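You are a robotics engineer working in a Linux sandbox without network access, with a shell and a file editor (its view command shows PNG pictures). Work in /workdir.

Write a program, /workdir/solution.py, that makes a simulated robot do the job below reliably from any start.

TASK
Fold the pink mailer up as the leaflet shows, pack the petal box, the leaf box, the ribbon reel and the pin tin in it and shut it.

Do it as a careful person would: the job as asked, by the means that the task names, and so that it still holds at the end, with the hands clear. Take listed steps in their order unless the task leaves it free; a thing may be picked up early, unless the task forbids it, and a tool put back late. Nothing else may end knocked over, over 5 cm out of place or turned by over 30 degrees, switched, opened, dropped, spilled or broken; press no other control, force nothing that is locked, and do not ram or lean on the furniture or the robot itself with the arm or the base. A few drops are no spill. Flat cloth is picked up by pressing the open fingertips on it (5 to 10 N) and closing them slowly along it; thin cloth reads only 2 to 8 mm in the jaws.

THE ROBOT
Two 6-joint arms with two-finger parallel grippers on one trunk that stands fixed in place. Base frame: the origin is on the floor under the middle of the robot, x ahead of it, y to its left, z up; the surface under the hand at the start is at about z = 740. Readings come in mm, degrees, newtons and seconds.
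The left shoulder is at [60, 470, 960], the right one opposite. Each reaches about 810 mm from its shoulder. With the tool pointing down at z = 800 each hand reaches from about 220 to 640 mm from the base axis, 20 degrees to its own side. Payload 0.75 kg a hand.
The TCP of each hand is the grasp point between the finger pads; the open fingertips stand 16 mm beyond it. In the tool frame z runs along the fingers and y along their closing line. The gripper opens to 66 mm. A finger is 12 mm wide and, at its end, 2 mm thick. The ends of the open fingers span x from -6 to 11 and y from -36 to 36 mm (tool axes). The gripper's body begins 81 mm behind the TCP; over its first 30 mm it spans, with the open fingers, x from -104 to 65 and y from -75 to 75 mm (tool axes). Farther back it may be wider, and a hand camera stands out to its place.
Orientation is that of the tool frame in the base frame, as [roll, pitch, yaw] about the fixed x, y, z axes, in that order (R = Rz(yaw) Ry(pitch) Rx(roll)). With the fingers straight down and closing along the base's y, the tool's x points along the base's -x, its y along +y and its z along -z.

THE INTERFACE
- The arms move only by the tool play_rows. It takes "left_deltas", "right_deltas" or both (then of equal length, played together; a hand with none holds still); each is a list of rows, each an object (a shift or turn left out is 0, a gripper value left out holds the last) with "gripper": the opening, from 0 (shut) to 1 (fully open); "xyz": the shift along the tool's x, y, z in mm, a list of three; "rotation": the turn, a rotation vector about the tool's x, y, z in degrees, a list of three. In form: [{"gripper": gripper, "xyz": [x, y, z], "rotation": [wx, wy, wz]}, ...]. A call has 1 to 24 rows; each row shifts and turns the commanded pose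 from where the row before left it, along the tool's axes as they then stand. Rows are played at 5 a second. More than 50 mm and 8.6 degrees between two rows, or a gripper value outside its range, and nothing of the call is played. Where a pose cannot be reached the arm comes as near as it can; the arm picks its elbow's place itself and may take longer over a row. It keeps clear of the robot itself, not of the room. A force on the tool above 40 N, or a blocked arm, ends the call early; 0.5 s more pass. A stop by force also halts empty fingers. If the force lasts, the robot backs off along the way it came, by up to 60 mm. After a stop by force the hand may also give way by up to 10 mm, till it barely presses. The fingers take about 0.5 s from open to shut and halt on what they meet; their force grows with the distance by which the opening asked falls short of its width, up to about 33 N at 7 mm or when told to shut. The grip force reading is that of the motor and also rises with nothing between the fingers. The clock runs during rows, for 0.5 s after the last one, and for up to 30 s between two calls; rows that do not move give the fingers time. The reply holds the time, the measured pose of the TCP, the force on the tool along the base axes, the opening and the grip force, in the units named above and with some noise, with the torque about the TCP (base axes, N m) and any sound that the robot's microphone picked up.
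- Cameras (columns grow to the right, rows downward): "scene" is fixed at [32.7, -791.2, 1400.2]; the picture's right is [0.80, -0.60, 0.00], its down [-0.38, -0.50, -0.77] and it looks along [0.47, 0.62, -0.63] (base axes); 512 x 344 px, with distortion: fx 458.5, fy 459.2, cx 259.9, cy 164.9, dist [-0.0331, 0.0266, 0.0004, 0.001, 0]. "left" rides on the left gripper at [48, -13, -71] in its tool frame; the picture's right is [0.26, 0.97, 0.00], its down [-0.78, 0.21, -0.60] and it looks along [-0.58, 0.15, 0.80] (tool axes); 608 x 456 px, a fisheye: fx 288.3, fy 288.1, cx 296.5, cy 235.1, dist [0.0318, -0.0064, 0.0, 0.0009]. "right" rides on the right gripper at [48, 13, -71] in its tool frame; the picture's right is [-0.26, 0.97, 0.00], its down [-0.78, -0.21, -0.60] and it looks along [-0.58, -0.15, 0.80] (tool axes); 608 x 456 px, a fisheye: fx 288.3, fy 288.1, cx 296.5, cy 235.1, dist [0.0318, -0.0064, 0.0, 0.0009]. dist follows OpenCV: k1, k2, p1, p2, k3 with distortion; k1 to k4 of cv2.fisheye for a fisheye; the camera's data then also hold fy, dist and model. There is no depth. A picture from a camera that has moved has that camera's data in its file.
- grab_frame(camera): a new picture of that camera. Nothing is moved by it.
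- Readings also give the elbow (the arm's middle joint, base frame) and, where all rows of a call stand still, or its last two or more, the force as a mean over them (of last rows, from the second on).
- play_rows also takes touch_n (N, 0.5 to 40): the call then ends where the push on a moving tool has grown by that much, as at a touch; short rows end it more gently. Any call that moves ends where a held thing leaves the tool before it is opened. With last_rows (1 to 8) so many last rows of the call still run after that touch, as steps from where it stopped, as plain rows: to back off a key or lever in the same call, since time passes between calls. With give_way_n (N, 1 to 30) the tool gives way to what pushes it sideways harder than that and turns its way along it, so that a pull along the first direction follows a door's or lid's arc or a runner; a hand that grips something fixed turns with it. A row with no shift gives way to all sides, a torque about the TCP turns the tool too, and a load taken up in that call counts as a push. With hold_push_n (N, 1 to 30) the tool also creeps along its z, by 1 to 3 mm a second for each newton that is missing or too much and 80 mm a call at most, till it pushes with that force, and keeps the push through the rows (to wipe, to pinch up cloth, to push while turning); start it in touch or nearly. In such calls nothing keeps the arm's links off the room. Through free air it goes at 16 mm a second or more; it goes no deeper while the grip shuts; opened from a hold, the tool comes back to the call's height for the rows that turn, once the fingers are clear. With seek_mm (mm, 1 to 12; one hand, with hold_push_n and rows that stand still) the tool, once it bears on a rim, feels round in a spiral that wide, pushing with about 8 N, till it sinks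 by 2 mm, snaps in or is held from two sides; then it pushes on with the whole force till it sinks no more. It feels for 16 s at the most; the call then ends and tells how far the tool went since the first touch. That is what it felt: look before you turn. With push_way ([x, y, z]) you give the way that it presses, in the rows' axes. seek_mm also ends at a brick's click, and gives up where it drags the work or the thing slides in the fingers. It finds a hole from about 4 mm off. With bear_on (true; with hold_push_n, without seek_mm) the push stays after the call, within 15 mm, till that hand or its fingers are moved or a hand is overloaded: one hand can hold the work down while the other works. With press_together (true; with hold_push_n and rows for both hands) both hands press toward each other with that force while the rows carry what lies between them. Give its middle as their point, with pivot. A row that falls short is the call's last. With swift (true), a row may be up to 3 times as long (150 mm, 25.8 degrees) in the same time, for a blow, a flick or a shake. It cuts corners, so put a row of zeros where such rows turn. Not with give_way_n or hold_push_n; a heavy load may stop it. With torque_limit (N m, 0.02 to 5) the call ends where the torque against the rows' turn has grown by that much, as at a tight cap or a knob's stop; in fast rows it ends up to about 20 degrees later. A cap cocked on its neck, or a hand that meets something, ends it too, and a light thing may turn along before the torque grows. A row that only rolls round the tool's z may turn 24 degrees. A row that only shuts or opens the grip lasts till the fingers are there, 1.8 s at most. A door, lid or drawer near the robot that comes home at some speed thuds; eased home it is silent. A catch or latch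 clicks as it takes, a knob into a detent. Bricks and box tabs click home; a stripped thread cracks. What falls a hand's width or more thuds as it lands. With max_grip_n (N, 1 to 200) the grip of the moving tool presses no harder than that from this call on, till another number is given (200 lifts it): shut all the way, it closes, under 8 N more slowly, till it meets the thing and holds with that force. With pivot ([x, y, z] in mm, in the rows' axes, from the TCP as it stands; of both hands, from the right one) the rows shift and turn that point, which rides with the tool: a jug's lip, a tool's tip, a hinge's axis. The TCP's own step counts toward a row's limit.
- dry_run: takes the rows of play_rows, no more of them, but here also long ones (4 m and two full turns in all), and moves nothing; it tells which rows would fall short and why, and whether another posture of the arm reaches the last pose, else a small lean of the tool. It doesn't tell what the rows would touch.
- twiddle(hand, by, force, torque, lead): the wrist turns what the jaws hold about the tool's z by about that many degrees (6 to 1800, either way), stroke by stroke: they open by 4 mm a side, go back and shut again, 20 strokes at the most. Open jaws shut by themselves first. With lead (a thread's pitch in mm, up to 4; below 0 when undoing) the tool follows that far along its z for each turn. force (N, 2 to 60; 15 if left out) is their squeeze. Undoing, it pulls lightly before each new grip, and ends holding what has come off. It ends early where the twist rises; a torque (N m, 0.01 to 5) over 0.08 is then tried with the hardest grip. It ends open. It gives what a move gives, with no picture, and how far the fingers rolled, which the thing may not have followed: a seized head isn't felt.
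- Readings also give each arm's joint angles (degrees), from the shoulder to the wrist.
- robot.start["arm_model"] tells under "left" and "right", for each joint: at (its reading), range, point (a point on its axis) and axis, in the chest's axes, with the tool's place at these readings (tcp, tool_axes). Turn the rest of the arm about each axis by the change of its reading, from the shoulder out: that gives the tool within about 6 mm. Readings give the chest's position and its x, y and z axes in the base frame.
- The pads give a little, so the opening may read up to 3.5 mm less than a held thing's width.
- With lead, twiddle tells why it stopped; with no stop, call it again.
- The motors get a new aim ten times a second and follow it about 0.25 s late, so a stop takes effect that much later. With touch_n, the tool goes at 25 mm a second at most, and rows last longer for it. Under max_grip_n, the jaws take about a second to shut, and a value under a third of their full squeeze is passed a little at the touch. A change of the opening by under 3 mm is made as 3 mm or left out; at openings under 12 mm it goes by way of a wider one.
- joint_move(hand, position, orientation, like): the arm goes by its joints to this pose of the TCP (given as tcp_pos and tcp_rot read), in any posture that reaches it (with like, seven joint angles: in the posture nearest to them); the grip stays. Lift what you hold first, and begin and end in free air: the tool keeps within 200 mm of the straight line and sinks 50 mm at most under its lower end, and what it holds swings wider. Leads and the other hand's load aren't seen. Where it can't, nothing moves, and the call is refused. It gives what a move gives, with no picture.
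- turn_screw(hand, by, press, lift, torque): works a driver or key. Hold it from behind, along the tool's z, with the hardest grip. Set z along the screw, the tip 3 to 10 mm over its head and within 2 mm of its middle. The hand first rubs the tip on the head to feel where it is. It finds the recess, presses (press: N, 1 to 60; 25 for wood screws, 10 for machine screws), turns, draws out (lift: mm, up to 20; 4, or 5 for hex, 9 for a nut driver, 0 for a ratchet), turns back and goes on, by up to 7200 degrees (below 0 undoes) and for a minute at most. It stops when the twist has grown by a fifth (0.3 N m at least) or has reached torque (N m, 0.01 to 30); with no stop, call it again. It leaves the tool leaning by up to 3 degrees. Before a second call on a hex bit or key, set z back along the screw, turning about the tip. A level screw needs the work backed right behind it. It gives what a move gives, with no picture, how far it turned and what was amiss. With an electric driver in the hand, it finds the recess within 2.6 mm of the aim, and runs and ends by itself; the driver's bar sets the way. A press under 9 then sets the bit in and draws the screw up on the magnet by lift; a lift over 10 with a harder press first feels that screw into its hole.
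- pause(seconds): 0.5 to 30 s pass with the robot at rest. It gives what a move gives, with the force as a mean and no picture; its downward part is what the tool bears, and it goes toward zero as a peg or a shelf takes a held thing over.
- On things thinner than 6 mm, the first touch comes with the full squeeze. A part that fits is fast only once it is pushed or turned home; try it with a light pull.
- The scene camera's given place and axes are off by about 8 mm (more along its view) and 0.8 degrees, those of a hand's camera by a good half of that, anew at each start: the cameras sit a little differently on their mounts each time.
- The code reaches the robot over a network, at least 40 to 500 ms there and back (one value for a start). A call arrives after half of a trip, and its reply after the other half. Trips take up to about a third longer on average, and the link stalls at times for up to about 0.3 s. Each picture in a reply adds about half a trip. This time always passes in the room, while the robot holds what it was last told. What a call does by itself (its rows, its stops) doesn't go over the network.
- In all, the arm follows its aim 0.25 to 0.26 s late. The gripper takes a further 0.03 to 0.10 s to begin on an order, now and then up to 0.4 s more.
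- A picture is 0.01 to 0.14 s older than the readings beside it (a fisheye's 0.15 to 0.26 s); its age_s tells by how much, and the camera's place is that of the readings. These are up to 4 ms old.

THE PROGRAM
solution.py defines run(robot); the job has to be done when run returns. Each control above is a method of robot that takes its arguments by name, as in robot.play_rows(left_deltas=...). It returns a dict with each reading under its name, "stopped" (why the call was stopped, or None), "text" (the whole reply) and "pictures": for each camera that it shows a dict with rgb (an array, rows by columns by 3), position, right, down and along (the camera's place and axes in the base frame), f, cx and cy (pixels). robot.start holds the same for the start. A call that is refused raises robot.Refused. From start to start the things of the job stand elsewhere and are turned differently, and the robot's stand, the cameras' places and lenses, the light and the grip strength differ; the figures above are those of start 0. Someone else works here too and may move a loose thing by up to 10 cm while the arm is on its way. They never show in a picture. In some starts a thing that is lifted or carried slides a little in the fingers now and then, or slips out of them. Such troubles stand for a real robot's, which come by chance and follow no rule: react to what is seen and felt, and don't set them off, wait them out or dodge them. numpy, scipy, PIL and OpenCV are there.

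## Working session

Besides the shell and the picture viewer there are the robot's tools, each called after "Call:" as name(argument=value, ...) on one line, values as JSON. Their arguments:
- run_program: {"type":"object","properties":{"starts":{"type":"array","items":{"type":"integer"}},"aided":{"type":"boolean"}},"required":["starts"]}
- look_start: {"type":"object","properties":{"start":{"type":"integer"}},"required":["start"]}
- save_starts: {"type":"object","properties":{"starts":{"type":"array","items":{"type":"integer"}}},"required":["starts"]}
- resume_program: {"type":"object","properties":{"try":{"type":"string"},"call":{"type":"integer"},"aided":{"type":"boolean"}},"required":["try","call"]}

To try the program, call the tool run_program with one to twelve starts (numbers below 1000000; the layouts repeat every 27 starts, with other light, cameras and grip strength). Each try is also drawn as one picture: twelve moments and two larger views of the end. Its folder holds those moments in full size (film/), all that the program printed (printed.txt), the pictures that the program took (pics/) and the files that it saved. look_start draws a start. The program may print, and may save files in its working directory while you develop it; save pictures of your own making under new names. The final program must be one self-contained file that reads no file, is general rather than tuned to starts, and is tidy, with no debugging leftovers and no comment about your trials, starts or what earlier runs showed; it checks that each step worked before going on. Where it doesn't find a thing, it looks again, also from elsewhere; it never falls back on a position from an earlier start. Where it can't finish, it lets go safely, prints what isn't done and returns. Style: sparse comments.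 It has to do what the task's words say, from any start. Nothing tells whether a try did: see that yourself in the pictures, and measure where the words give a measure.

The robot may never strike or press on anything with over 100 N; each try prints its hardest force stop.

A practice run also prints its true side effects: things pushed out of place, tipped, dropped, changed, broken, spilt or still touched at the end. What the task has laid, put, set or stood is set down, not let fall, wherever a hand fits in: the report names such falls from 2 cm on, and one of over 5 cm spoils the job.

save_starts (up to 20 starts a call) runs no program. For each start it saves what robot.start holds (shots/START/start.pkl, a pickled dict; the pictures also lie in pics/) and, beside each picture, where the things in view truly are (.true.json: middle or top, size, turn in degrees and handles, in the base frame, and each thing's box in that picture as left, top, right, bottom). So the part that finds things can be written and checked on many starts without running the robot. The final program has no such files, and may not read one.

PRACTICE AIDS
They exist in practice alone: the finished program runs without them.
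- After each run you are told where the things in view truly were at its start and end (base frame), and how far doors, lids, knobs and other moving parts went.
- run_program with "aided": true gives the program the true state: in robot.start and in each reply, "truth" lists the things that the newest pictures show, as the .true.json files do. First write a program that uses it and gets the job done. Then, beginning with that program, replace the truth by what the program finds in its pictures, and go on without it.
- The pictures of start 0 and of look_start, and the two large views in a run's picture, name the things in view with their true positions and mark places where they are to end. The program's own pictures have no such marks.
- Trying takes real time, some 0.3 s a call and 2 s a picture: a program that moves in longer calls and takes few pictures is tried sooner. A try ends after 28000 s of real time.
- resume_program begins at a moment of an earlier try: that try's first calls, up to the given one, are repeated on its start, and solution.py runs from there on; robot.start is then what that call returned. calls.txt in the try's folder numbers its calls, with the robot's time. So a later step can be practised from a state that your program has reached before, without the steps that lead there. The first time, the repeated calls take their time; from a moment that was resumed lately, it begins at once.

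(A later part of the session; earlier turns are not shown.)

```bash
cd /workdir; for f in exp/dev.py exp/job0.py exp/cal.py exp/f1.py exp/f2.py exp/f3.py; do echo "#### $f"; cat $f; done
```

```text
#### exp/dev.py


# ---- development harness
import pickle, base64, zlib
np.set_printoptions(precision=1, suppress=True, linewidth=200)
class Counted:
    def __init__(s, robot, n=0):
        s._r=robot; s.n=n; s.start=robot.start; s.Refused=robot.Refused; s.truth={}; s.note(robot.start); s.log=[]
    def note(s, r):
        for t in r.get('truth') or []: s.truth[t['name'].replace('pink mailer ','')]=t
    def __getattr__(s, name):
        if name.startswith('_'): raise AttributeError(name)
        def call(**kw):
            r=getattr(s._r,name)(**kw); s.n+=1; s.note(r)
            extra={k:v for k,v in r.items() if not k.startswith(('left','right','chest')) and k not in ('stopped','text','time_s','truth','pictures','taken','stops so far')}
            if extra: print('   [%d]'%s.n, extra)
            return r
        return call
SHORT={'front wall':'F','back wall':'B','lid':'L','tuck flap':'T'}
for _s in HANDS:
    for _k,_v in {'front ear':'fe','back ear':'be','outer wall':'o','wall top':'t','inner wall':'i','lid wing':'w'}.items(): SHORT[_s+' '+_k]=_s[0].upper()+_v
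MUTE=set()
def tline(body):
    T=body.robot.truth; now={t['name'].replace('pink mailer ','') for t in body.reply.get('truth') or []}
    m=T.get('pink mailer')
    return ('' if m is None else "M%.0f,%.0f,%.0f %.0f t%.0f "%(*m['centre'],m['yaw'],m['tilt']))+' '.join("%s=%.1f"%(v,T[k]["now"]) for k,v in SHORT.items() if k in now and abs(T[k]['now'])>2 and v not in MUTE)
def show(body, arm, tag='', m=None):
    p,R=arm.pose(); t,Rt=arm.target()
    f=(lambda v:v) if m is None else (lambda v:v@m.R)
    print(f"[{body.robot.n}] {tag} {arm.hand[0]} p",p if m is None else m.local(p),'e',f(p-t),'F',f(arm.force),'w',arm.width,'|',tline(body))
def save(name, body, *rest):
    r=body.robot; reply=body.reply; body.robot=None; body.reply=None
    pickle.dump((r.n,r.truth,body,rest),open(f'ck_{name}.pkl','wb')); body.robot=r; body.reply=reply; print('checkpoint',name,'call',r.n)
class _U(pickle.Unpickler):
    def find_class(s, mod, name):
        return globals()[name] if name in ('Body','Arm','Mailer','Job','Camera','Thing','Droop','Mover') else super().find_class(mod,name)
def restore(robot):
    import io
    n,truth,body,rest=_U(io.BytesIO(zlib.decompress(base64.b64decode(CK)))).load()
    body.robot=Counted(robot,n); body.robot.truth={**truth,**body.robot.truth}; body.reply=robot.start
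    if 'left_tcp_pos' in robot.start: body.take(robot.start)
    return (body,)+tuple(rest)
import sys as _sys, types as _types
_m=_sys.modules.setdefault('devmod',_types.ModuleType('devmod'))
for _c in ('Body','Arm','Mailer','Job','Camera','Thing','Droop','Mover'):
    if _c in globals(): globals()[_c].__module__='devmod'; setattr(_m,_c,globals()[_c])
#### exp/job0.py
SIZES={'petal box':(70,48,18),'leaf box':(66,36,17),'ribbon reel':(50,50,18),'pin tin':(43,43,17)}
LONG={'front':'front wall','back':'back wall','lid':'lid','flap':'tuck flap'}
for _s in HANDS:
    for _k,_v in {'front ear':'front ear','back ear':'back ear','outer':'outer wall','top':'wall top','inner':'inner wall','wing':'lid wing'}.items(): LONG[_s+' '+_k]=_s+' '+_v
class Job(Mover):
    def sync(s,bias=(2,0,-0.3)):
        T=s.body.robot.truth; t=T['pink mailer']
        s.mailer.state.update(x=t['centre'][0]+bias[0],y=t['centre'][1]+bias[1],yaw=t['yaw']+bias[2])
        for k,v in LONG.items():
            if v in T: s.mailer.state[k]=T[v]['now']
    def carry(s,arm,name,to,yaw):
        b=s.body; t=b.robot.truth[name]; p=vec(t['centre'][0]+2,t['centre'][1],TABLE+5); w=SIZES[name][1]
        a=t['yaw'] if 'box' in name else 180
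        best=min((a,a+180),key=lambda a:abs(arm.joints_for(p,frame(-EZ,x=[cos(a),sin(a),0]))[5]))
        R=frame(-EZ,x=[cos(best),sin(best),0]); s.travel(arm,p+EZ*50,R,66); b.move(arm,p+EZ*20,free=True); b.settle(arm); b.move(arm,p,speed=40)
        b.play({arm:arm.stay(3,grip=0)},max_grip_n=8); show(b,arm,'grasp'); print(b.reply[arm.hand+'_grasp_force'])
        b.move(arm,p+EZ*50); s.travel(arm,vec(*to,TABLE+55),R); b.move(arm,vec(*to,TABLE+12)); b.move(arm,vec(*to,TABLE+3),speed=20)
        b.play({arm:arm.stay(3,grip=66)},max_grip_n=200); b.move(arm,vec(*to,TABLE+60))
    def drag(s,pl,pr,goal,f=5):
        b,m=s.body,s.mailer; a0=vec(*[m.state[k] for k in ('x','y','yaw')]); pts={s.left:pl,s.right:pr}
        Rs={a:leaning(EY*a.side,25,-EX) for a in s.arms}
        for a in s.arms: s.press(a,m.at(*pts[a],3),Rs[a],f); show(b,a,'press',m)
        n=12; plans={a:[] for a in s.arms}
        for a in s.arms: plans[a]=a.line([(Mailer(*(a0+(vec(*goal)-a0)*(i+1)/n)).at(*pts[a],2),Rs[a]) for i in range(n)],1000)
        b.play({a:[x for x in plans[a][:n] for _ in (0,1)]+plans[a][n:] for a in s.arms})
        for a in s.arms: show(b,a,'dragged')
        b.play({a:a.stay(2,push=[0,0,0]) for a in s.arms}); b.play({a:a.line([(a.target()[0]+EZ*50,None)]) for a in s.arms})
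def adopt(body,m):
    j=Job.__new__(Job); j.body=body; j.arms=j.left,j.right=body.left,body.right; j.mailer=m; j.things={}; j.table_edge=195; j.leaflet=650
    return j
#### exp/cal.py
DOWN=frame(-EZ,x=-EX)
def calibrate(body):
    arms=[body.left,body.right]
    for a in arms: body.jump(a,a.joints_for(vec(300,380*a.side,980),DOWN))
    sc,blank=match_blank([body.picture('scene')],range(-180,180,4),(350,0),200)
    C=[]
    for a in arms:
        s=a.side; y=blank[1]*0.5; own=[]
        for p,z,x in [([380,30*s,880],[0.2,-0.3*s,-1],[-1,0,0]),([330,0,850],[0.2,-0.3*s,-1],[-1,s,0]),([320,20*s,815],[0.0,-0.7*s,-1],[0,s,0]),([300,50*s,830],[0,0,-1],[1,s,0]),([290,50*s,830],[-0.25,0,-1],[-1,0,0]),
                      ([330,120*s,810],[0,0.1*s,-1],[-1,-0.6*s,0]),([370,80*s,830],[0.6,0,-1],[-1,0,0])]:
            q=a.joints_for(vec(*p)+y*EY,frame(z,x=x))
            if q is None: print('skip',p); continue
            body.play({a:a.swing(q,200)},rest=1,free=True)
            own.append(body.picture(a.hand))
        print('mount res',fit_mount(a,own))
        for c in own:
            a.place_camera(c,c.q)
            if align_camera(c,blank): C.append(c)
        body.play({a:a.swing(a.joints_for(vec(300,380*a.side,940),DOWN),200)},free=True)
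    mounts=[a.mount for a in arms]
    blank,res=fit_arms(arms,C,blank,mounts); np.set_printoptions(precision=2); print('blank',blank,res,len(C),[(a.offset,a.mount[0]-m[0]) for a,m in zip(arms,mounts)])
    np.set_printoptions(precision=1); pickle.dump((C,blank,mounts),open('calpics.pkl','wb')) if False else 0
    return Mailer(*blank)
#### exp/f1.py
def fsh(j,a,c,tag):
    p,R=a.pose(); body=j.body; z=c.plane(c.origin-R[:,2]); psi=heading(z); o=c.ray(psi-90)*a.width/2; t=c.plane(p+o)
    print('[%d]'%body.robot.n,tag,'in',c.plane(p-o),'out',t,'th %.0f r %.0f psi %.0f ax %.0f'%(heading(t),norm(t),psi,(p-c.origin)@c.axis),'F',vec(a.force@c.out,a.force@c.axis,a.force@c.up),a.width,body.reply[a.hand+'_grasp_force'],tline(body))
def pry_poses(c,r,lean):
    anchor=c.at(0,r+4-OPEN,-1.4)
    return [(anchor+c.ray(a-90)*OPEN/2,c.tool(a)) for a in (87,90+lean/2,90+lean)]
def best_crease(j,a,name,alongs,plan):
    opts=[Crease(j.mailer,name,al,cam) for al in alongs for cam in (1,-1)]
    sc=[ease(a,plan(c)) for c in opts]; max(sc)<0 and print(name,np.array(sc))
    return opts[int(np.argmax(sc))]
def pry(j,a,name,alongs,r,lean,N=14,G=8,n=4):
    body=j.body; c=best_crease(j,a,name,alongs,lambda c:pry_poses(c,r,lean)); p,R=pry_poses(c,r,lean)[0]
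    j.travel(a,p+EZ*45,R,OPEN); body.move(a,p+EZ*6,free=True); body.settle(a)
    body.move(a,p-EZ*1.5,speed=20,push=-3*EZ); side=np.sign(R[:,1]@c.out); a.lever=-side*15
    body.play({a:a.stay(3,push=-N*EZ)}); fsh(j,a,c,'down')
    body.play({a:a.stay(3,grip=50)},max_grip_n=G); fsh(j,a,c,'squeeze')
    w=a.width; anchor=a.target()[0]-c.ray(-3)*w/2; a.lever=-side*w/2; last=87
    for t in np.linspace(87,90+lean,n+1)[1:]:
        body.play({a:a.line([(anchor+c.ray(k-90)*w/2,c.tool(k)) for k in np.linspace(last,t,4)[1:]],50)}); fsh(j,a,c,'%.0f'%t); last=t
    body.play({a:a.stay(2,push=-3*EZ)})
    body.play({a:a.stay(3,grip=OPEN)},max_grip_n=200); fsh(j,a,c,'open')
    body.play({a:a.stay(2,push=np.zeros(3))}); a.lever=0
    body.move(a,a.target()[0]+c.ray(last-30)*45); fsh(j,a,c,'up')
def drag(s,pl,pr,goal,f=10):
    b,m=s.body,s.mailer; a0=vec(*[m.state[k] for k in ('x','y','yaw')]); pts={s.left:pl,s.right:pr}
    Rs={a:leaning(EY*a.side,25,-EX) for a in s.arms}
    for a in s.arms: s.press(a,m.at(*pts[a],3),Rs[a],f)
    n=12; plans={}
    for a in s.arms:
        path=[Mailer(*(a0+(vec(*goal)-a0)*i/n)).at(*pts[a],2) for i in range(n+1)]
        plans[a]=[]
        for u,v in zip(path,path[1:]):
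            for t in (0.5,1): plans[a].append((a.joints_for(u+(v-u)*t,Rs[a],a.aim),0,-EZ*f+unit(v-u)*f*0.3))
    b.play(plans,rest=1)
    for a in s.arms: show(b,a,'dragged')
    b.play({a:a.stay(2,push=[0,0,0]) for a in s.arms}); b.play({a:a.line([(a.target()[0]+EZ*50,None)]) for a in s.arms})
def lat(body,a):
    p,R=a.reading; M=vec(*body.reply[a.hand+'_moment'])+np.cross(R[:,2]*0.1997,a.force)
    return np.cross(M,R[:,2])/0.2157
_fsh=fsh
def fsh(j,a,c,tag):
    p,R=a.pose(); body=j.body; z=c.plane(c.origin-R[:,2]); psi=heading(z); o=c.ray(psi-90)*a.width/2; t=c.plane(p+o); L=lat(body,a)
    print('[%d]'%body.robot.n,tag,'in',c.plane(p-o),'out',t,'th %.1f r %.0f psi %.0f ax %.0f'%(heading(t),norm(t),psi,(p-c.origin)@c.axis),'Fz %.0f'%a.force[2],'lat',vec(L@c.ray(psi-90),L@c.axis),a.width,body.reply[a.hand+'_grasp_force'],tline(body))
def pry(j,a,name,alongs,r,leans,N=18,G=10,speed=100):
    body=j.body; c=best_crease(j,a,name,alongs,lambda c:pry_poses(c,r,30)); p,R=pry_poses(c,r,30)[0]
    j.travel(a,p+EZ*45,R,OPEN); body.move(a,p+EZ*6,free=True); body.settle(a)
    body.move(a,p-EZ*1.5,speed=20,push=-3*EZ); side=np.sign(R[:,1]@c.out); a.lever=-side*15
    body.play({a:a.stay(3,push=-N*EZ)})
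    body.play({a:a.stay(8,grip=50)},max_grip_n=G); fsh(j,a,c,'squeeze')
    w=a.width; anchor=a.target()[0]-c.ray(-3)*w/2; a.lever=-side*w/2; last=87
    for t in leans:
        t+=90
        if t==last: body.play({a:a.stay(20)})
        else: body.play({a:[(a.joints_for(anchor+c.ray(k-90)*w/2,c.tool(k),a.aim),a.grip,a.push) for k in np.linspace(last,t,1+int(np.ceil(abs(t-last)/7)))[1:]]},rest=1)
        fsh(j,a,c,'%.0f'%t); last=t
    body.play({a:a.stay(2,push=-3*EZ)})
    body.play({a:a.stay(3,grip=OPEN)},max_grip_n=200)
    body.play({a:a.stay(2,push=np.zeros(3))}); a.lever=0
    body.move(a,a.target()[0]+c.ray(last-30)*45); fsh(j,a,c,'up')
def pry(j,a,name,alongs,r,lean,N=17,G=12):
    body=j.body; c=best_crease(j,a,name,alongs,lambda c:pry_poses(c,r,lean)); p,R=pry_poses(c,r,lean)[0]
    j.travel(a,p+EZ*45,R,OPEN); body.move(a,p+EZ*6,free=True); body.settle(a)
    side=np.sign(R[:,1]@c.out); w=r+4.5
    body.move(a,p-EZ*2,speed=20,push=-4*EZ)
    body.play({a:[s for g in np.linspace(OPEN,w,4)[1:] for s in a.stay(1,grip=g)]},rest=1); fsh(j,a,c,'closed')
    a.lever=-side*15; body.play({a:a.stay(3,push=-N*EZ)})
    body.play({a:a.stay(4,grip=w-9)},max_grip_n=G); fsh(j,a,c,'squeeze')
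    w=a.width; anchor=a.target()[0]-c.ray(-3)*w/2; a.lever=-side*w/2
    body.play({a:[(a.joints_for(anchor+c.ray(k-90)*w/2,c.tool(k),a.aim),a.grip,-EZ*(N-(k-87)*0.1)) for k in np.linspace(87,90+lean,2+int(lean/6))[1:]]},rest=1)
    fsh(j,a,c,'lifted'); ok=a.width>a.grip+1
    body.play({a:a.stay(3,grip=OPEN)},max_grip_n=200); fsh(j,a,c,'open')
    body.play({a:a.stay(2,push=np.zeros(3))}); a.lever=0
    body.move(a,a.target()[0]+c.ray(70)*45); fsh(j,a,c,'up')
    return ok
def pry(j,a,name,alongs,r,lean,N=15,G=10):
    body=j.body; c=best_crease(j,a,name,alongs,lambda c:pry_poses(c,r,lean)); p,R=pry_poses(c,r,lean)[0]
    j.travel(a,p+EZ*45,R,OPEN); body.move(a,p+EZ*6,free=True); body.settle(a)
    side=np.sign(R[:,1]@c.out); w=r+6
    body.move(a,p-EZ*2,speed=20,push=-3*EZ)
    body.play({a:[s for g in np.linspace(OPEN,w,3)[1:] for s in a.stay(1,grip=g)]},rest=1)
    a.lever=-side*20; body.play({a:a.stay(3,push=-N*EZ-c.out*1.5)})
    body.play({a:a.stay(6,grip=w-14)},max_grip_n=G); fsh(j,a,c,'squeeze')
    w=a.width; anchor=a.target()[0]-c.ray(-3)*w/2; a.lever=-side*w/2
    body.play({a:[(a.joints_for(anchor+c.ray(k-90)*w/2,c.tool(k),a.aim),a.grip,a.push) for k in np.linspace(87,90+lean,2+int(lean/1.2))[1:]]},rest=10)
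    fsh(j,a,c,'lifted'); ok=a.width>w-4.5
    body.play({a:a.stay(3,grip=OPEN)},max_grip_n=200)
    body.play({a:a.stay(2,push=np.zeros(3))}); a.lever=0
    body.move(a,a.target()[0]+c.ray(70)*45); fsh(j,a,c,'up')
    return ok
#### exp/f2.py
def lp(j,x,y,z,lean,cam):
    m=j.mailer; lean=vec(*lean,0); a=norm(lean)
    return m.at(x,y,z),leaning(m.R@lean if a else EX,a,m.R@vec(*cam,0))
def msh(j,a,tag):
    m=j.mailer; p,R=a.pose(); body=j.body
    print('[%d]'%body.robot.n,tag,a.hand[0],m.local(p),'e',(p-a.target()[0])@m.R,'lat',lat(body,a)@m.R,'Fz %.0f'%a.force[2],'w',a.width,'|',tline(body))
def sweep_front(j,a,h,top=160,psi=52,w=30):
    body,m=j.body,j.mailer
    j.press(h,*lp(j,0,15,3,(0,42),(1,0)),16)
    c=best_crease(j,a,'front',(-30,30),lambda c:[c.outer_finger(c.at(t,43),psi,w) for t in (5,90,160)]); th=m.state['front']
    E=lambda t:c.at(t,53.2,1.4); f=c.ray(psi-5.6); d=(c.plane(E(th))[1]+0.5)/f[2]; low=E(th)-f*d
    j.travel(a,*c.outer_finger(E(th)+c.out*15+EZ*35,psi,w),grip=w)
    body.move(a,*c.outer_finger(low+c.out*10,psi,w),free=True); body.settle(a)
    body.move(a,*c.outer_finger(low,psi,w),speed=30,push=-c.out*2); fsh(j,a,c,'in')
    body.play({a:a.line([c.outer_finger(E(t)-f*k,psi,w) for t,k in ((th+8,d+1),(28,(d+13)/2),(42,12))],30,push=c.ray(120)*2)}); fsh(j,a,c,42)
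    arc=lambda t0,t1:[c.outer_finger(c.at(t,41,1.4),psi,w) for t in np.linspace(t0,t1,2+int(abs(t1-t0)/12))[1:]]
    last=42
    for t in (100,135,top):
        body.play({a:a.line(arc(last,t),50,push=c.ray(t+90)*min(t*0.06,8))},rest=3); fsh(j,a,c,t); last=t
    body.take(body.robot.pause(seconds=30)); fsh(j,a,c,'held')
    body.play({a:a.line(arc(top,70),50,push=[0,0,0])}); body.move(a,a.target()[0]+c.ray(60)*40); fsh(j,a,c,'off')
    j.withdraw(h,EZ*45+m.R[:,1]*20)
def lift_lid(j,a,h,top=158,psi_top=55):
    body,m=j.body,j.mailer; s=h.side
    j.press(h,*lp(j,-45*s,-12,3,(-14*s,-14),(s,0)),16); msh(j,h,'hold')
    k=best_crease(j,a,'flap',(0,),lambda c:[c.outer_finger(c.at(a,45),b,30) for a,b in ((5,60),(90,100))]); th=m.state['flap']; w=30
    c=Crease(m,'back',0); c.camera=k.camera
    E=k.at(th,47.8,1.4); f=k.ray(60-5.6)
    j.travel(a,*k.outer_finger(E+c.out*15+EZ*35,60,w),grip=w)
    low=E-f*(k.plane(E)[1]-0.5)/f[2]
    body.move(a,*k.outer_finger(low+c.out*10,60,w),free=True); body.settle(a)
    body.move(a,*k.outer_finger(low-c.out*2,60,w),speed=30)
    body.play({a:a.line([c.outer_finger(c.at(t,r,1.4),psi,w) for t,r,psi in ((6,196,52),(12,190,42),(18,175,36),(21,150,33),(22,122,32))],50)})
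    body.play({a:a.line([(c.at(24,122),c.tool(30))],30,grip=0)},rest=3); fsh(j,a,c,'pinch')
    P=lambda t:(c.at(t,53)+c.ray(min(t,psi_top))*69,c.tool(min(t,psi_top)))
    arc=lambda t0,t1:[P(t) for t in np.linspace(t0,t1,2+int(abs(t1-t0)/10))[1:]]
    last=24
    for t in (55,90,130,top):
        body.play({a:a.line(arc(last,t),40,push=c.ray(t+90)*min(t*0.06,8)-c.ray(t)*2)},rest=3); fsh(j,a,c,t); last=t
    body.take(body.robot.pause(seconds=30)); fsh(j,a,c,'held')
    body.play({a:a.line(arc(top,90),40,push=[0,0,0])},rest=1); fsh(j,a,c,'back')
    body.play({a:a.stay(3,grip=60)}); body.move(a,a.target()[0]+c.ray(psi_top-5)*100); fsh(j,a,c,'out')
    j.withdraw(h,EZ*70)
def carry_box(j,a,goal):
    body,m=j.body,j.mailer; s=a.side
    G=lambda z:lp(j,-55*s,-55.5,z,(-28*s,0),(s,0))
    p,R=G(22); j.travel(a,p-R[:,2]*60,R,grip=35); body.move(a,p-R[:,2]*15,free=True); body.settle(a); body.move(a,p,speed=40)
    body.play({a:a.stay(4,grip=0)}); msh(j,a,'pinch')
    a0=vec(*[m.state[k] for k in ('x','y','yaw')]); path=[G(42)]
    for t in np.linspace(0,1,9)[1:]:
        m.state.update(zip(('x','y','yaw'),a0+(vec(*goal)-a0)*t)); path.append(G(42))
    body.play({a:a.line(path,60)},free=True); msh(j,a,'carried'); body.settle(a)
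    body.move(a,*G(22),speed=30,push=-3*EZ); body.play({a:a.stay(3,push=-12*EZ)}); msh(j,a,'set')
#### exp/f3.py
def look(j):
    j.body.picture('scene'); j.sync(); print('   look',tline(j.body))
def sname(a): return a.hand+' '
def fold_ear(j,a,end,hold=0):
    body,m=j.body,j.mailer; s=-a.side; e=1 if end=='back' else -1; name=a.hand+' '+end+' ear'
    def P(t,r=40,z=13,back=0):
        lean=vec(s*np.interp(t,(-30,90,170),(38,22,0)),-e*np.interp(t,(80,170),(0,22)))
        x,y=85+r*cos(t),54.5-r*sin(t)
        p,R=lp(j,s*x,e*y,z,lean,(-s,0)); return p-R[:,2]*back,R
    t0=m.state[name]-28
    j.travel(a,*P(t0,back=60),grip=0); body.move(a,*P(t0,back=12),free=True); body.settle(a,within=2); body.move(a,*P(t0),speed=40)
    arc=lambda u,v:[P(t) for t in np.linspace(u,v,2+int(abs(v-u)/15))[1:]]
    last=t0
    for t in (20,90,140,175):
        body.play({a:a.line(arc(last,t),50,push=m.R@vec(-s*sin(t),-e*cos(t),0)*np.clip(t/50,1,3.5))},rest=2); msh(j,a,'%s %d'%(end,t)); last=t
    if hold: body.take(body.robot.pause(seconds=hold)); msh(j,a,'held')
    body.play({a:a.line(arc(last,120),50,push=[0,0,0])}); body.move(a,a.target()[0]+EZ*60); msh(j,a,'off')
def roll_side(j,a,h):
    body,m=j.body,j.mailer; s=-a.side
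    c=Crease(m,a.hand+' outer',0); c.camera=-m.R[:,1]
    def I(u,z,psi,w): return c.origin+c.out*u+c.up*z+c.ray(psi-90)*w/2,c.tool(psi)
    def O(u,z,psi,w): return c.outer_finger(c.origin+c.out*u+c.up*z,psi,w)
    p0,R0=h.target()
    j.travel(a,*I(135,40,48,0),grip=0); body.move(a,*I(130,3,48,0),free=True); body.settle(a,within=2)
    body.play({h:h.stay(2,push=[0,0,0])}); body.move(h,p0+EZ*25,rot(c.axis*4)@R0,speed=40); msh(j,h,'lifted')
    body.move(a,*I(92,3,48,0),speed=50); body.move(a,*I(90,22,48,0),speed=50); fsh(j,a,c,'under')
    body.move(h,p0,R0,speed=30,push=-3*EZ); body.play({h:h.stay(3,push=-12*EZ)}); msh(j,h,'set')
    def go(path,tag,push=(0,0),speed=45):
        body.play({a:a.follow([(p,w,c.out*push[0]+c.up*push[1]) for p,w in path],speed)},rest=2); tag and fsh(j,a,c,tag)
    go([(I(92*cos(t),92*sin(t),48,0),0) for t in (25,40,55,70)],0,(-1,1))
    go([(I(12,89,48,0),0),(I(-8,86,48,20),20)],0,(-2,0))
    go([(O(3,42,48,42),42)],'fork',(-2,-1))
    go([(O(3,42,p,w),w) for p,w in ((58,34),(66,30))],'66',(-1,-5))
    go([(O(3,38,p,w),w) for p,w in ((78,32),(90,32))],'90',(0,-6))
    go([(O(2,30,90,28),28),(O(2,26,90,22),22)],'down',(0,-6))
    go([(O(1.4,24,90,14),14)],'14',(0,-6))
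    return c,go,O
def trim_back(j,a):
    body,m=j.body,j.mailer; s=-a.side
    c=Crease(m,'back',84*s); b=m.state['back']; Rt=frame(-EZ,x=-m.R[:,1])
    P=lambda t:c.at(t,28,-32)
    j.travel(a,P(b)+EZ*50,Rt,35); body.move(a,P(b)+EZ*20,free=True); body.settle(a); body.move(a,P(b),speed=40)
    body.play({a:a.stay(3,grip=0)})
    body.move(a,P(92),speed=20,push=c.ray(230)*7,rest=4); msh(j,a,'trim')
    body.play({a:a.stay(2,push=[0,0,0])}); body.play({a:a.stay(3,grip=25)}); body.move(a,a.target()[0]+EZ*60); msh(j,a,'  free')
```

```bash
cd /workdir; for f in exp/f4.py exp/f5.py exp/e30.py exp/e31.py exp/e32.py exp/e33.py exp/e34.py build.py util.py plan.py viz.py mont.py; do echo "#### $f"; cat $f; done
```

```text
#### exp/f4.py
def get_under(j,a,h):
    body,m=j.body,j.mailer; s=-a.side
    c=Crease(m,a.hand+' outer',0); c.camera=-m.R[:,1]
    def I(u,z,psi,w): return c.origin+c.out*u+c.up*z+c.ray(psi-90)*w/2,c.tool(psi)
    p0,R0=h.target()
    j.travel(a,*I(135,40,48,0),grip=0); body.move(a,*I(130,3,48,0),free=True); body.settle(a,within=2)
    body.play({h:h.stay(2,push=[0,0,0])}); body.move(h,p0+EZ*25,rot(c.axis*4)@R0,speed=40)
    body.move(a,*I(92,3,48,0),speed=50); body.move(a,*I(90,22,48,0),speed=50)
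    body.move(h,p0,R0,speed=30,push=-3*EZ); body.play({h:h.stay(3,push=-12*EZ)}); msh(j,h,'set')
def roller(j,a):
    body,m=j.body,j.mailer
    c=Crease(m,a.hand+' outer',0); c.camera=-m.R[:,1]
    def I(u,z,psi,w): return c.origin+c.out*u+c.up*z+c.ray(psi-90)*w/2,c.tool(psi)
    def O(u,z,psi,w): return c.outer_finger(c.origin+c.out*u+c.up*z,psi,w)
    def go(path,tag,push=(0,0),speed=45):
        body.play({a:a.follow([(p,w,c.out*push[0]+c.up*push[1]) for p,w in path],speed)},rest=2); tag and fsh(j,a,c,tag)
    return c,go,I,O
def fold_ear(j,a,end,top=160,hold=10):
    body,m=j.body,j.mailer; s=-a.side; e=1 if end=='back' else -1; name=a.hand+' '+end+' ear'
    def P(t,r=40,z=13,back=0):
        lean=vec(s*np.interp(t,(-30,90,170),(38,22,0)),-e*np.interp(t,(80,170),(0,22)))
        x,y=85+r*cos(t),54.5-r*sin(t)
        p,R=lp(j,s*x,e*y,z,lean,(-s,0)); return p-R[:,2]*back,R
    t0=m.state[name]-28
    j.travel(a,*P(t0,back=60),grip=0); body.move(a,*P(t0,back=12),free=True); body.settle(a,within=2); body.move(a,*P(t0),speed=40)
    arc=lambda u,v:[P(t) for t in np.linspace(u,v,2+int(abs(v-u)/15))[1:]]
    last=t0
    for t in (20,90,140,top):
        body.play({a:a.line(arc(last,t),50,push=m.R@vec(-s*sin(t),-e*cos(t),0)*np.clip(t/50,1,3.5))},rest=2); last=t
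    msh(j,a,'%s %d'%(end,t))
    if hold: body.take(body.robot.pause(seconds=hold))
    body.play({a:a.line(arc(last,120),50,push=[0,0,0])}); body.move(a,a.target()[0]+EZ*60); msh(j,a,'off')
def hold_side(j,a):
    body,m=j.body,j.mailer
    c=Crease(m,a.hand+' outer',0); c.camera=-m.R[:,1]; p=c.origin-c.out*3+EZ*22
    j.travel(a,p+EZ*55,c.tool(90),36); body.move(a,p+EZ*40,free=True); body.settle(a,within=2); body.move(a,p,speed=40)
    body.play({a:a.stay(4,grip=0)}); body.play({a:a.stay(3,push=-12*EZ)}); msh(j,a,'holds')
def let_go(j,a,w=30,by=60):
    body=j.body
    body.play({a:a.stay(2,push=[0,0,0])}); body.play({a:a.stay(3,grip=w)},max_grip_n=200); body.move(a,a.target()[0]-a.target()[1][:,2]*by)
def roll(j,a):
    body,m=j.body,j.mailer
    c,go,I,O=roller(j,a)
    go([(I(92*cos(t),92*sin(t),48,0),0) for t in (25,40,55,70)],0,(-1,1))
    go([(I(12,89,48,0),0),(I(-8,86,48,20),20)],'up',(-2,0))
    go([(O(3,42,48,48),48),(O(3,42,60,48),48),(O(3,42,75,48),48),(O(3,40,90,48),48)],'90',(-1,-2))
    go([(O(2,22,90,34),34),(O(2,20,90,26),26)],'26',(0,-2))
    go([(O(1.4,20,90,18),18),(O(1.4,20,90,11),11)],'11',(0,0))
    body.play({a:a.stay(5,grip=0,push=-5*EZ)}); fsh(j,a,c,'shut')
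    p0=a.target()[0]
    body.move(a,p0-EZ,c.tool(106),speed=30,rest=2); fsh(j,a,c,106)
    body.move(a,p0,c.tool(90),speed=30,rest=2); fsh(j,a,c,'back')
#### exp/f5.py
def lid_grip(m,a,angle,x,s,tilt,back=0):
    side=-a.side; Rl,pl=m.frames(lid=angle)['lid']
    z=-(Rl[:,0]*side*cos(tilt)+Rl[:,1]*sin(tilt))
    return Rl@vec(side*x,107.3+s,0)+pl-z*back,frame(z,x=-Rl[:,1])
def take_lid(j,a,goal=8):
    body,m=j.body,j.mailer; l0=m.state['lid']; G=lambda t,back=0:lid_grip(m,a,t,52,38,25,back)
    j.travel(a,*G(l0,85),grip=50); body.move(a,*G(l0,70),free=True); body.settle(a); body.move(a,*G(l0),speed=50)
    body.play({a:a.stay(4,grip=0)}); msh(j,a,'pinch')
    body.play({a:a.line([G(t) for t in np.linspace(l0,goal,6)[1:]],30,push=-6*EZ)},rest=2); msh(j,a,'raised')
def fork_poses(c,tilt,r,cam):
    z=-(c.out*cos(tilt)+c.axis*sin(tilt)); R=frame(z,x=cam)
    def P(t,back=0):
        p=c.at(t,r,2.5); w=max(0,(p-c.origin)@c.up+4)
        return (p-c.up*w/2-z*back,R),w
    return P
def fork(j,a,name,along,tilt,r,cam,hold,top=165):
    body,m=j.body,j.mailer; c=Crease(m,name,along); P=fork_poses(c,tilt,r,cam); t0=m.state[name]-30
    j.travel(a,*P(t0,45)[0],grip=0); body.move(a,*P(t0,20)[0],free=True); body.settle(a,within=2); body.move(a,*P(t0)[0],speed=40)
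    last=t0
    for t in (45,90,130,top):
        body.play({a:a.follow([(*P(k),c.ray(k+90)*np.interp(k,(0,90,130,165),(1,3.5,3,0))) for k in np.linspace(last,t,5)[1:]],40)},rest=2); last=t
        p=a.pose()[0]+c.up*a.width/2; 0
    body.play({a:a.stay(4,grip=0)}); msh(j,a,'squeezed')
    for _ in range(hold): body.take(body.robot.pause(seconds=30))
    return c
def unfork(j,a,up,by=55):
    body=j.body; p,R=a.target()
    body.play({a:a.stay(2,push=np.zeros(3))})
    body.play({a:a.follow([((p+up*26,R),OPEN,np.zeros(3))],30)})
    body.move(a,a.target()[0]-R[:,2]*by,speed=50)
def push_lid(j,a,steps=(40,55,62,70,80,90),s=88):
    body,m=j.body,j.mailer; c=Crease(m,'lid',0); l0=m.state['lid']
    P=lambda t,u=0:(c.at(t,s,2.5+u),lp(j,0,0,0,(-25*a.side,np.interp(t,(10,70),(15,0))),(a.side,0))[1])
    p,R=P(l0,12); j.travel(a,p+EZ*50,R,0); body.move(a,p,free=True); body.settle(a,within=2); last=l0
    for t in steps:
        body.play({a:a.line([P(k) for k in np.linspace(last,t,3)[1:]],30,push=c.ray(t+90)*2)},rest=1); msh(j,a,t); last=t
    body.play({a:a.stay(4,push=-12*EZ)}); msh(j,a,'press'); body.take(body.robot.pause(seconds=5))
    body.play({a:a.stay(3,push=np.zeros(3))})
    for z in (8,40): body.move(a,a.target()[0]+EZ*z,speed=30,rest=3); msh(j,a,'up')
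def shut_lid(j,a,steps=(20,35,50,60,66,72,80,91)):
    body,m=j.body,j.mailer; c=Crease(m,'lid',0); l0=m.state['lid']; side=-a.side*m.R[:,0]
    def P(t,up=0):
        psi=np.interp(t,(8,64,72,85),(-15,22,22,0)); w=np.interp(t,(70,85),(24,34))
        s=np.interp(t,(8,40,64),(92,92,96))
        z=-(c.ray(psi)*cos(22)+side*sin(22)); y=c.ray(psi+90)
        return (c.at(t,s,1.8)+y*w/2+EZ*up,frame(z,x=np.cross(z,y)*np.sign(np.cross(z,y)@side))),w
    (p,R),w=P(l0); j.travel(a,p+EZ*55,R,40); body.move(a,p+EZ*22,free=True); body.settle(a,within=1.5); body.move(a,p+EZ*2,speed=30,grip=w); last=l0; msh(j,a,'on')
    for t in steps:
        body.play({a:a.follow([(*P(k),-EZ*2.5) for k in np.linspace(last,t,4)[1:]],30)},rest=1); msh(j,a,t); last=t
    body.play({a:a.stay(4,push=-14*EZ)}); msh(j,a,'press'); body.take(body.robot.pause(seconds=20))
    body.play({a:a.stay(3,push=np.zeros(3))})
    for z in (8,20,40): body.move(a,a.target()[0]+EZ*z,speed=30,rest=3); msh(j,a,'up')
def between(A,B,side,lean):
    y=unit(A-B); n=np.cross(side,y); n*=np.sign(n[2]); z=-(n*cos(lean)+side*sin(lean)); x=np.cross(y,z)
    return ((A+B)/2,frame(z,x=x*np.sign(x@side))),norm(A-B)
def swing_lid(j,a,goals):
    body,m=j.body,j.mailer; c=Crease(m,'lid',0); p0,R0=a.target(); l0=m.state['lid']
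    G=lambda t:(c.origin+rot(c.axis*(t-l0))@(p0-c.origin),rot(c.axis*(t-l0))@R0)
    body.play({a:a.line([G(t) for t in goals],30)},rest=2); msh(j,a,'swung'); return c
def insist(body,arms,within=1.0,most=9,tries=4):
    for _ in range(tries):
        plans={}
        for a in arms:
            e=a.target()[0]-a.pose()[0]
            if norm(e)>within:
                f=a.push+0.5*e; plans[a]=a.stay(2,push=f*min(1,most/norm(f)))
        if not plans: break
        body.play(plans)
def stop_pose(m,a,lean=(52,24),gap=0):
    s=-a.side; w=vec(s*sin(lean[0])*cos(lean[1]),sin(lean[1]),cos(lean[0])*cos(lean[1]))
    R=frame(-m.R@w,y=m.R[:,1]); R=R if R[2,0]<0 else R*[-1,-1,1]
    return m.at(0,59+gap,36),R
def corner(m,a,lam,theta,d=34,lean=25):
    side=-a.side*m.R[:,0]; Rl,pl=m.frames(lid=lam)['lid']; Rf,pf=m.frames(lid=lam,flap=theta)['flap']
    return between(Rf@vec(0,212.7+d,-3)+pf,Rl@vec(0,212.7-d,-3)+pl,side,lean)
def vee(m,a,lam,theta,d=34,lean=25,x=0,most=26):
    side=-a.side*m.R[:,0]; c=Crease(m,'lid',x); Rf,pf=m.frames(lid=lam,flap=theta)['flap']
    A=Rf@vec(x,212.7+d,-1.6)+pf; tilt=np.clip(lam+theta/2-90,0,most); y=c.ray(tilt-90); n=c.ray(lam-90)
    w=(c.at(lam,0,1.6)-A)@n/(y@n); w=float(np.clip(w,44 if lam<35 else 20,OPEN))
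    return between(A,A+y*w,side,lean)
def compliance(a):
    J=jacobian(a.hand,a.aim,a.target()[0])[:3]; return J@(J/STIFFNESS).T/1000
def insist(body,arms,within=1.5,most=7,tries=4,gain=0.7):
    for _ in range(tries):
        plans={}
        for a in arms:
            e=a.target()[0]-a.pose()[0]
            if norm(e)>within:
                f=a.push+gain*np.linalg.solve(compliance(a)+0.3*np.eye(3),e); plans[a]=a.stay(2,push=f*min(1,most/norm(f)))
        if not plans: break
        body.play(plans)
#### exp/e30.py
def run(robot):
    body,m=restore(robot); L,R=body.left,body.right; j=adopt(body,m); j.sync(); MUTE.update(('Rfe','Rbe','Ro','Rt','Ri','Lfe','Lbe','Lo','Lt','Li','F'))
    Rl=m.frames()['lid'][0]
    fork(j,R,'right wing',107.3+62,-18,32,Rl[:,1],0); body.play({R:R.stay(3,push=-6*EZ)}); j.sync()
    let_go(j,L,40,90); body.picture('scene'); j.sync(); Rl=m.frames()['lid'][0]
    c=fork(j,L,'left wing',107.3+62,18,32,Rl[:,1],0); unfork(j,L,c.up); msh(j,L,'off'); j.park(L); j.sync()
    c=swing_lid(j,R,(16,25)); look(j); save('r1',body,m); MUTE.update(('Lw','Rw'))
    a=L; side=-m.R[:,0]; k=Crease(m,'flap',0); d=34
    Rt=between(k.at(107,d,1.4),k.at(180,d,-1.4),side,25)[0][1]; y=Rt[:,1]*np.sign(Rt[:,1]@k.up)
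    def P(t):
        A=k.at(t,d,1.4); w=np.interp(t,(60,107),(40,norm(k.at(107,d,1.4)-k.at(180,d,-1.4))))
        return (A-y*w/2,Rt),w
    (p,_),w=P(-25); j.travel(a,p-Rt[:,2]*45,Rt,w); body.move(a,p-Rt[:,2]*20,free=True); body.settle(a)
    body.play({a:a.follow([(*P(t),k.ray(t+90)*np.interp(t,(0,90),(1,5))) for t in (-25,0,20,40,60,80,95,107)],40)},rest=2); msh(j,a,'folded')
    body.play({a:a.stay(3,grip=a.grip-3)}); msh(j,a,'squeezed'); print(body.reply['left_grasp_force'])
    body.play({a:a.stay(4,push=np.zeros(3))}); msh(j,a,'no push'); print(body.reply['left_grasp_force'])
    unfork(j,R,c.ray(115)); msh(j,a,'R off'); print(body.reply['left_grasp_force']); j.park(R); look(j); save('r2',body,m)
    for i in range(3):
        body.play({a:a.stay(5,grip=a.grip+3.1)}); msh(j,a,'opened'); print(body.reply['left_grasp_force'])
#### exp/e31.py
def run(robot):
    body,m=restore(robot); L,R=body.left,body.right; j=adopt(body,m); j.sync(); MUTE.update(('Rfe','Rbe','Ro','Rt','Ri','Lfe','Lbe','Lo','Lt','Li','Lw','Rw'))
    a=L; side=-m.R[:,0]; c=Crease(m,'lid',0); l0=m.state['lid']; p0,R0=a.pose()
    def G(t): return c.origin+rot(c.axis*(t-l0))@(p0-c.origin),rot(c.axis*(t-l0))@R0
    def sh(tag): msh(j,a,tag); print('      g',body.reply['left_grasp_force'])
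    body.play({a:a.follow([(G(l0),33,-EZ)],30)},rest=2); sh('squeeze')
    for t in (40,50,58,63,68):
        body.play({a:a.follow([(G(t),33,-EZ*1.5)],25)},rest=1); sh(t)
    p,Rt=a.target(); y=Rt[:,1]*np.sign(Rt[:,1]@m.R[:,1]); B=p+y*33/2; s=norm(c.plane(B)); print('rear',s,heading(c.plane(B)))
    for t,psi,w in ((72,22,42),(78,12,50),(85,5,50),(92,0,50)):
        B=c.at(t,s,1.8); pose,w=between(B+c.ray(psi+90)*w,B,side,25)
        body.play({a:a.follow([(pose,w,-EZ*2.5)],25)},rest=1); sh(t)
    body.play({a:a.stay(4,push=-12*EZ)}); msh(j,a,'press'); body.take(body.robot.pause(seconds=20))
    body.play({a:a.stay(3,push=np.zeros(3))})
    for z in (8,40): body.move(a,a.target()[0]+EZ*z,speed=30,rest=3); msh(j,a,'up')
    body.take(body.robot.pause(seconds=30)); msh(j,a,'later'); j.park(a); MUTE.clear(); look(j)
#### exp/e32.py
def run(robot):
    body,m=restore(robot); L,R=body.left,body.right; j=adopt(body,m); j.sync(); MUTE.update(('Rfe','Rbe','Ro','Rt','Ri','Lfe','Lbe','Lo','Lt','Li','Lw','Rw'))
    a=L; side=-m.R[:,0]; k=Crease(m,'flap',0); c=Crease(m,'lid',0); d=34
    Rt=between(k.at(107,d,1.4),k.at(180,d,-1.4),side,25)[0][1]; y=Rt[:,1]*np.sign(Rt[:,1]@k.up)
    def P(t):
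        A=k.at(t,d,1.4); w=np.interp(t,(60,107),(56,50))
        return (A-y*w/2,Rt),w
    (p,_),w=P(-25); j.travel(a,p-Rt[:,2]*45,Rt,w); body.move(a,p-Rt[:,2]*20,free=True); body.settle(a)
    body.play({a:a.follow([(*P(t),k.ray(t+90)*np.interp(t,(0,90),(1,5))) for t in (-25,0,20,40,60,80,95,107,118)],40)},rest=2); msh(j,a,'folded')
    body.play({a:a.follow([(*P(t),np.zeros(3)) for t in (90,70,50,35)],40)},rest=1); msh(j,a,'relaxed')
    body.move(a,a.target()[0]-Rt[:,2]*45); j.park(a)
    unfork(j,R,c.ray(115)); msh(j,a,'R off'); look(j)
    p,Rs=stop_pose(m,R,(52,24),12); j.travel(R,p-Rs[:,2]*30,Rs,0); body.move(R,p,free=True); body.settle(R); body.move(R,*stop_pose(m,R,(52,24),0),speed=25); msh(j,R,'stop'); j.sync()
    save('r3',body,m)
    l0,t0=m.state['lid'],m.state['flap']; c=Crease(m,'lid',0)
    (p,Rt),w=corner(m,a,l0,t0); j.travel(a,p-Rt[:,2]*50,Rt,OPEN); body.move(a,p-Rt[:,2]*15,free=True); body.settle(a); msh(j,a,'over')
    for lam,th in ((l0,t0),(l0+12,80),(l0+22,95),(42,108),(50,114),(57,114),(63,114),(68,112),(72,108)):
        body.play({a:a.follow([(*corner(m,a,lam,th),a.push)],30)},rest=1); insist(body,[L,R],tries=2); msh(j,a,'%d %d'%(lam,th)); print('       R',m.local(R.pose()[0]),L.push@m.R,R.push@m.R)
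    p,Rt=a.target(); y=Rt[:,1]*np.sign(Rt[:,1]@m.R[:,1]); B=p+y*a.grip/2; s=norm(c.plane(B)); print('rear',s,heading(c.plane(B)))
    for t,psi,w in ((75,26,50),(80,15,55),(86,5,55),(92,0,55)):
        B=c.at(t,s,1.8); pose,w=between(B+c.ray(psi+90)*w,B,side,25)
        body.play({a:a.follow([(pose,w,-EZ*4)],25),R:R.stay(2,push=np.zeros(3))},rest=1); msh(j,a,t)
    body.play({a:a.stay(4,push=-12*EZ)}); msh(j,a,'press'); body.take(body.robot.pause(seconds=20))
    body.play({a:a.stay(3,push=np.zeros(3))})
    for z in (8,40): body.move(a,a.target()[0]+EZ*z,speed=30,rest=3); msh(j,a,'up')
    body.move(R,R.target()[0]-Rs[:,2]*50); j.park(R)
    body.take(body.robot.pause(seconds=30)); msh(j,a,'later'); j.park(a); MUTE.clear(); look(j)
#### exp/e33.py
def run(robot):
    body,m=restore(robot); L,R=body.left,body.right; j=adopt(body,m); j.sync(); MUTE.update(('Rfe','Rbe','Ro','Rt','Ri','Lfe','Lbe','Lo','Lt','Li','Lw','Rw'))
    a=L; side=-m.R[:,0]; Rs=R.target()[1]
    l0,t0=m.state['lid'],m.state['flap']; c=Crease(m,'lid',0)
    (p,Rt),w=vee(m,a,l0,t0); j.travel(a,p+EZ*40,Rt,w); body.move(a,p+EZ*12,free=True); body.settle(a); msh(j,a,'over')
    for lam,th in ((l0,t0),(20,72),(32,90),(42,108),(50,114),(57,114),(63,114),(67,113),(70,110)):
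        body.play({a:a.follow([(*vee(m,a,lam,th),a.push)],30)},rest=1); insist(body,[L,R],tries=2); msh(j,a,'%d %d'%(lam,th)); print('       R',m.local(R.pose()[0]),L.push@m.R,R.push@m.R)
    p,Rt=a.target(); y=Rt[:,1]*np.sign(Rt[:,1]@m.R[:,1]); B=p+y*a.grip/2; s=norm(c.plane(B)); print('rear',s,heading(c.plane(B)))
    for t,psi,w in ((75,22,60),(80,15,60),(86,5,60),(92,0,60)):
        B=c.at(t,s,1.8); pose,w=between(B+c.ray(psi+90)*w,B,side,25)
        body.play({a:a.follow([(pose,w,-EZ*4)],25),R:R.stay(2,push=np.zeros(3))},rest=1); msh(j,a,t)
    body.play({a:a.stay(4,push=-12*EZ)}); msh(j,a,'press'); body.take(body.robot.pause(seconds=20))
    body.play({a:a.stay(3,push=np.zeros(3))})
    for z in (8,40): body.move(a,a.target()[0]+EZ*z,speed=30,rest=3); msh(j,a,'up')
    body.move(R,R.target()[0]-Rs[:,2]*50); j.park(R)
    body.take(body.robot.pause(seconds=30)); msh(j,a,'later'); j.park(a); MUTE.clear(); look(j)
#### exp/e34.py
def run(robot):
    body,m=restore(robot); L,R=body.left,body.right; j=adopt(body,m); j.sync(); out=[]
    for a in ARMS(L,R):
        s=a.side
        for p,lean,cam in (((10,150*s,120),(0,25*s),(-1,0)),((0,150*s,70),(0,45*s),(0,-s)),((0,130*s,90),(0,35*s),(0,s)),((-40,40*s,130),(0,15*s),(-1,0)),((-90,110*s,110),(-15,25*s),(-1,s))):
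            try: j.travel(a,m.at(0,0)+vec(*p),leaning(vec(*lean,0),norm(lean),vec(*cam,0)),OPEN)
            except Failed as e: print(e); continue
            body.play({a:a.stay(1)}); c=body.picture(a.hand); j.sync(); c.arm=None; out.append(c)
        j.park(a)
    out.append(body.picture('scene')); j.sync()
    pickle.dump(([c.__dict__ for c in out],m.state),open('views.pkl','wb')); print(m.state)
ARMS=lambda L,R:(R,)
#### build.py
import sys, glob, base64, zlib, os
src=''.join(open(f).read() for f in sorted(glob.glob('/workdir/src/[a-y]_*.py')))
if len(sys.argv)>1:
    src+=open('/workdir/exp/dev.py').read()
    for a in sys.argv[1:]:
        if a.endswith('.pkl'): src+='\nCK=%r\n'%base64.b64encode(zlib.compress(open(a,'rb').read())).decode()
        else: src+='\n'+open(a).read()
else: src+=open('/workdir/src/z_run.py').read()
compile(src,'solution.py','exec'); open('/workdir/solution.py','w').write(src)
#### util.py
import glob, json, pickle, sys, time
for f in sorted(glob.glob('/workdir/src/[a-y]_*.py')): exec(compile(open(f).read(),f,'exec'))
from mont import mont
np.set_printoptions(precision=1, suppress=True, linewidth=200)
def load(path):
    d=json.load(open(path+'.json')); d['rgb']=cv2.imread(path+'.png')[...,::-1].copy(); return d
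def rpy(r): return Rotation.from_euler('xyz', r, degrees=True).as_matrix()
def truth(s):
    th={}
    for c in ['scene','left','right']:
        for t in json.load(open(f'/workdir/shots/{s}/pics/000_{c}.true.json'))['things']: th[t['name']]=t
    return th
#### plan.py
from util import *
import types
class FakeArm(Arm):
    def __init__(s,hand): s.hand,s.side,s.offset=hand,SIDE[hand],np.zeros(6)
L,R=FakeArm('left'),FakeArm('right')
def apart(a,wa,b,wb): return min(min(gaps(a,wa,hand_points(b,wb))),min(gaps(b,wb,hand_points(a,wa))))
def mk(x,y,yaw,**k):
    m=Mailer(x,y,yaw); m.state.update({n.replace('_',' '):v for n,v in k.items()}); return m
def low(p,w): 
    P=hand_points(p,w); return P[:len(CASING_POINTS),2].min()-TABLE
#### viz.py
from util import *
def cam_from(d):
    c=Camera.__new__(Camera); c.__dict__.update({k:v for k,v in d.items() if k in ('rgb','p','R','f','c','k','fisheye','size','play','q','hand')})
    if isinstance(c.rgb,bytes): c.rgb=cv2.imdecode(np.frombuffer(c.rgb,np.uint8),1)
    c.slip=np.zeros(6)
    if not hasattr(c,'play'): c.play=vec(1.5,1.5,1.5,.4,.4,.4)
    return c
def draw(m,c,reach=3):
    im=np.ascontiguousarray(c.rgb[...,::-1]).copy(); P,T,N,o=visible_edges(m.frames(),c); f,n,ok=find_edges(c,P,T,N,reach); uv=c.project(P); v=in_view(c,uv)
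    good=ok&(np.abs(((uv-f)*n).sum(1))<1.5)
    for p,g,s in zip(uv,good,v):
        if np.abs(p).max()<2000: cv2.circle(im,tuple(int(round(x*4)) for x in p),5,(0,255,0) if g else (0,0,255) if s else (255,128,0),-1,shift=2)
    return im
#### mont.py
import sys, cv2, numpy as np
def mont(files, cols, scale, out, label=True):
    ims=[cv2.imread(f) if isinstance(f,str) else f for f in files]
    h=max(i.shape[0] for i in ims); w=max(i.shape[1] for i in ims)
    H,W=int(h*scale),int(w*scale)
    rows=(len(ims)+cols-1)//cols
    M=np.zeros((rows*H,cols*W,3),np.uint8)
    for k,i in enumerate(ims):
        r=cv2.resize(i,(int(i.shape[1]*scale),int(i.shape[0]*scale)),interpolation=cv2.INTER_CUBIC if scale>1 else cv2.INTER_AREA)
        if label and isinstance(files[k],str): cv2.putText(r,files[k][-28:],(3,12),0,0.4,(0,255,255),1)
        M[(k//cols)*H:(k//cols)*H+r.shape[0],(k%cols)*W:(k%cols)*W+r.shape[1]]=r
    cv2.imwrite(out,M)
if __name__=='__main__':
    mont(sys.argv[4:],int(sys.argv[2]),float(sys.argv[3]),sys.argv[1])
```

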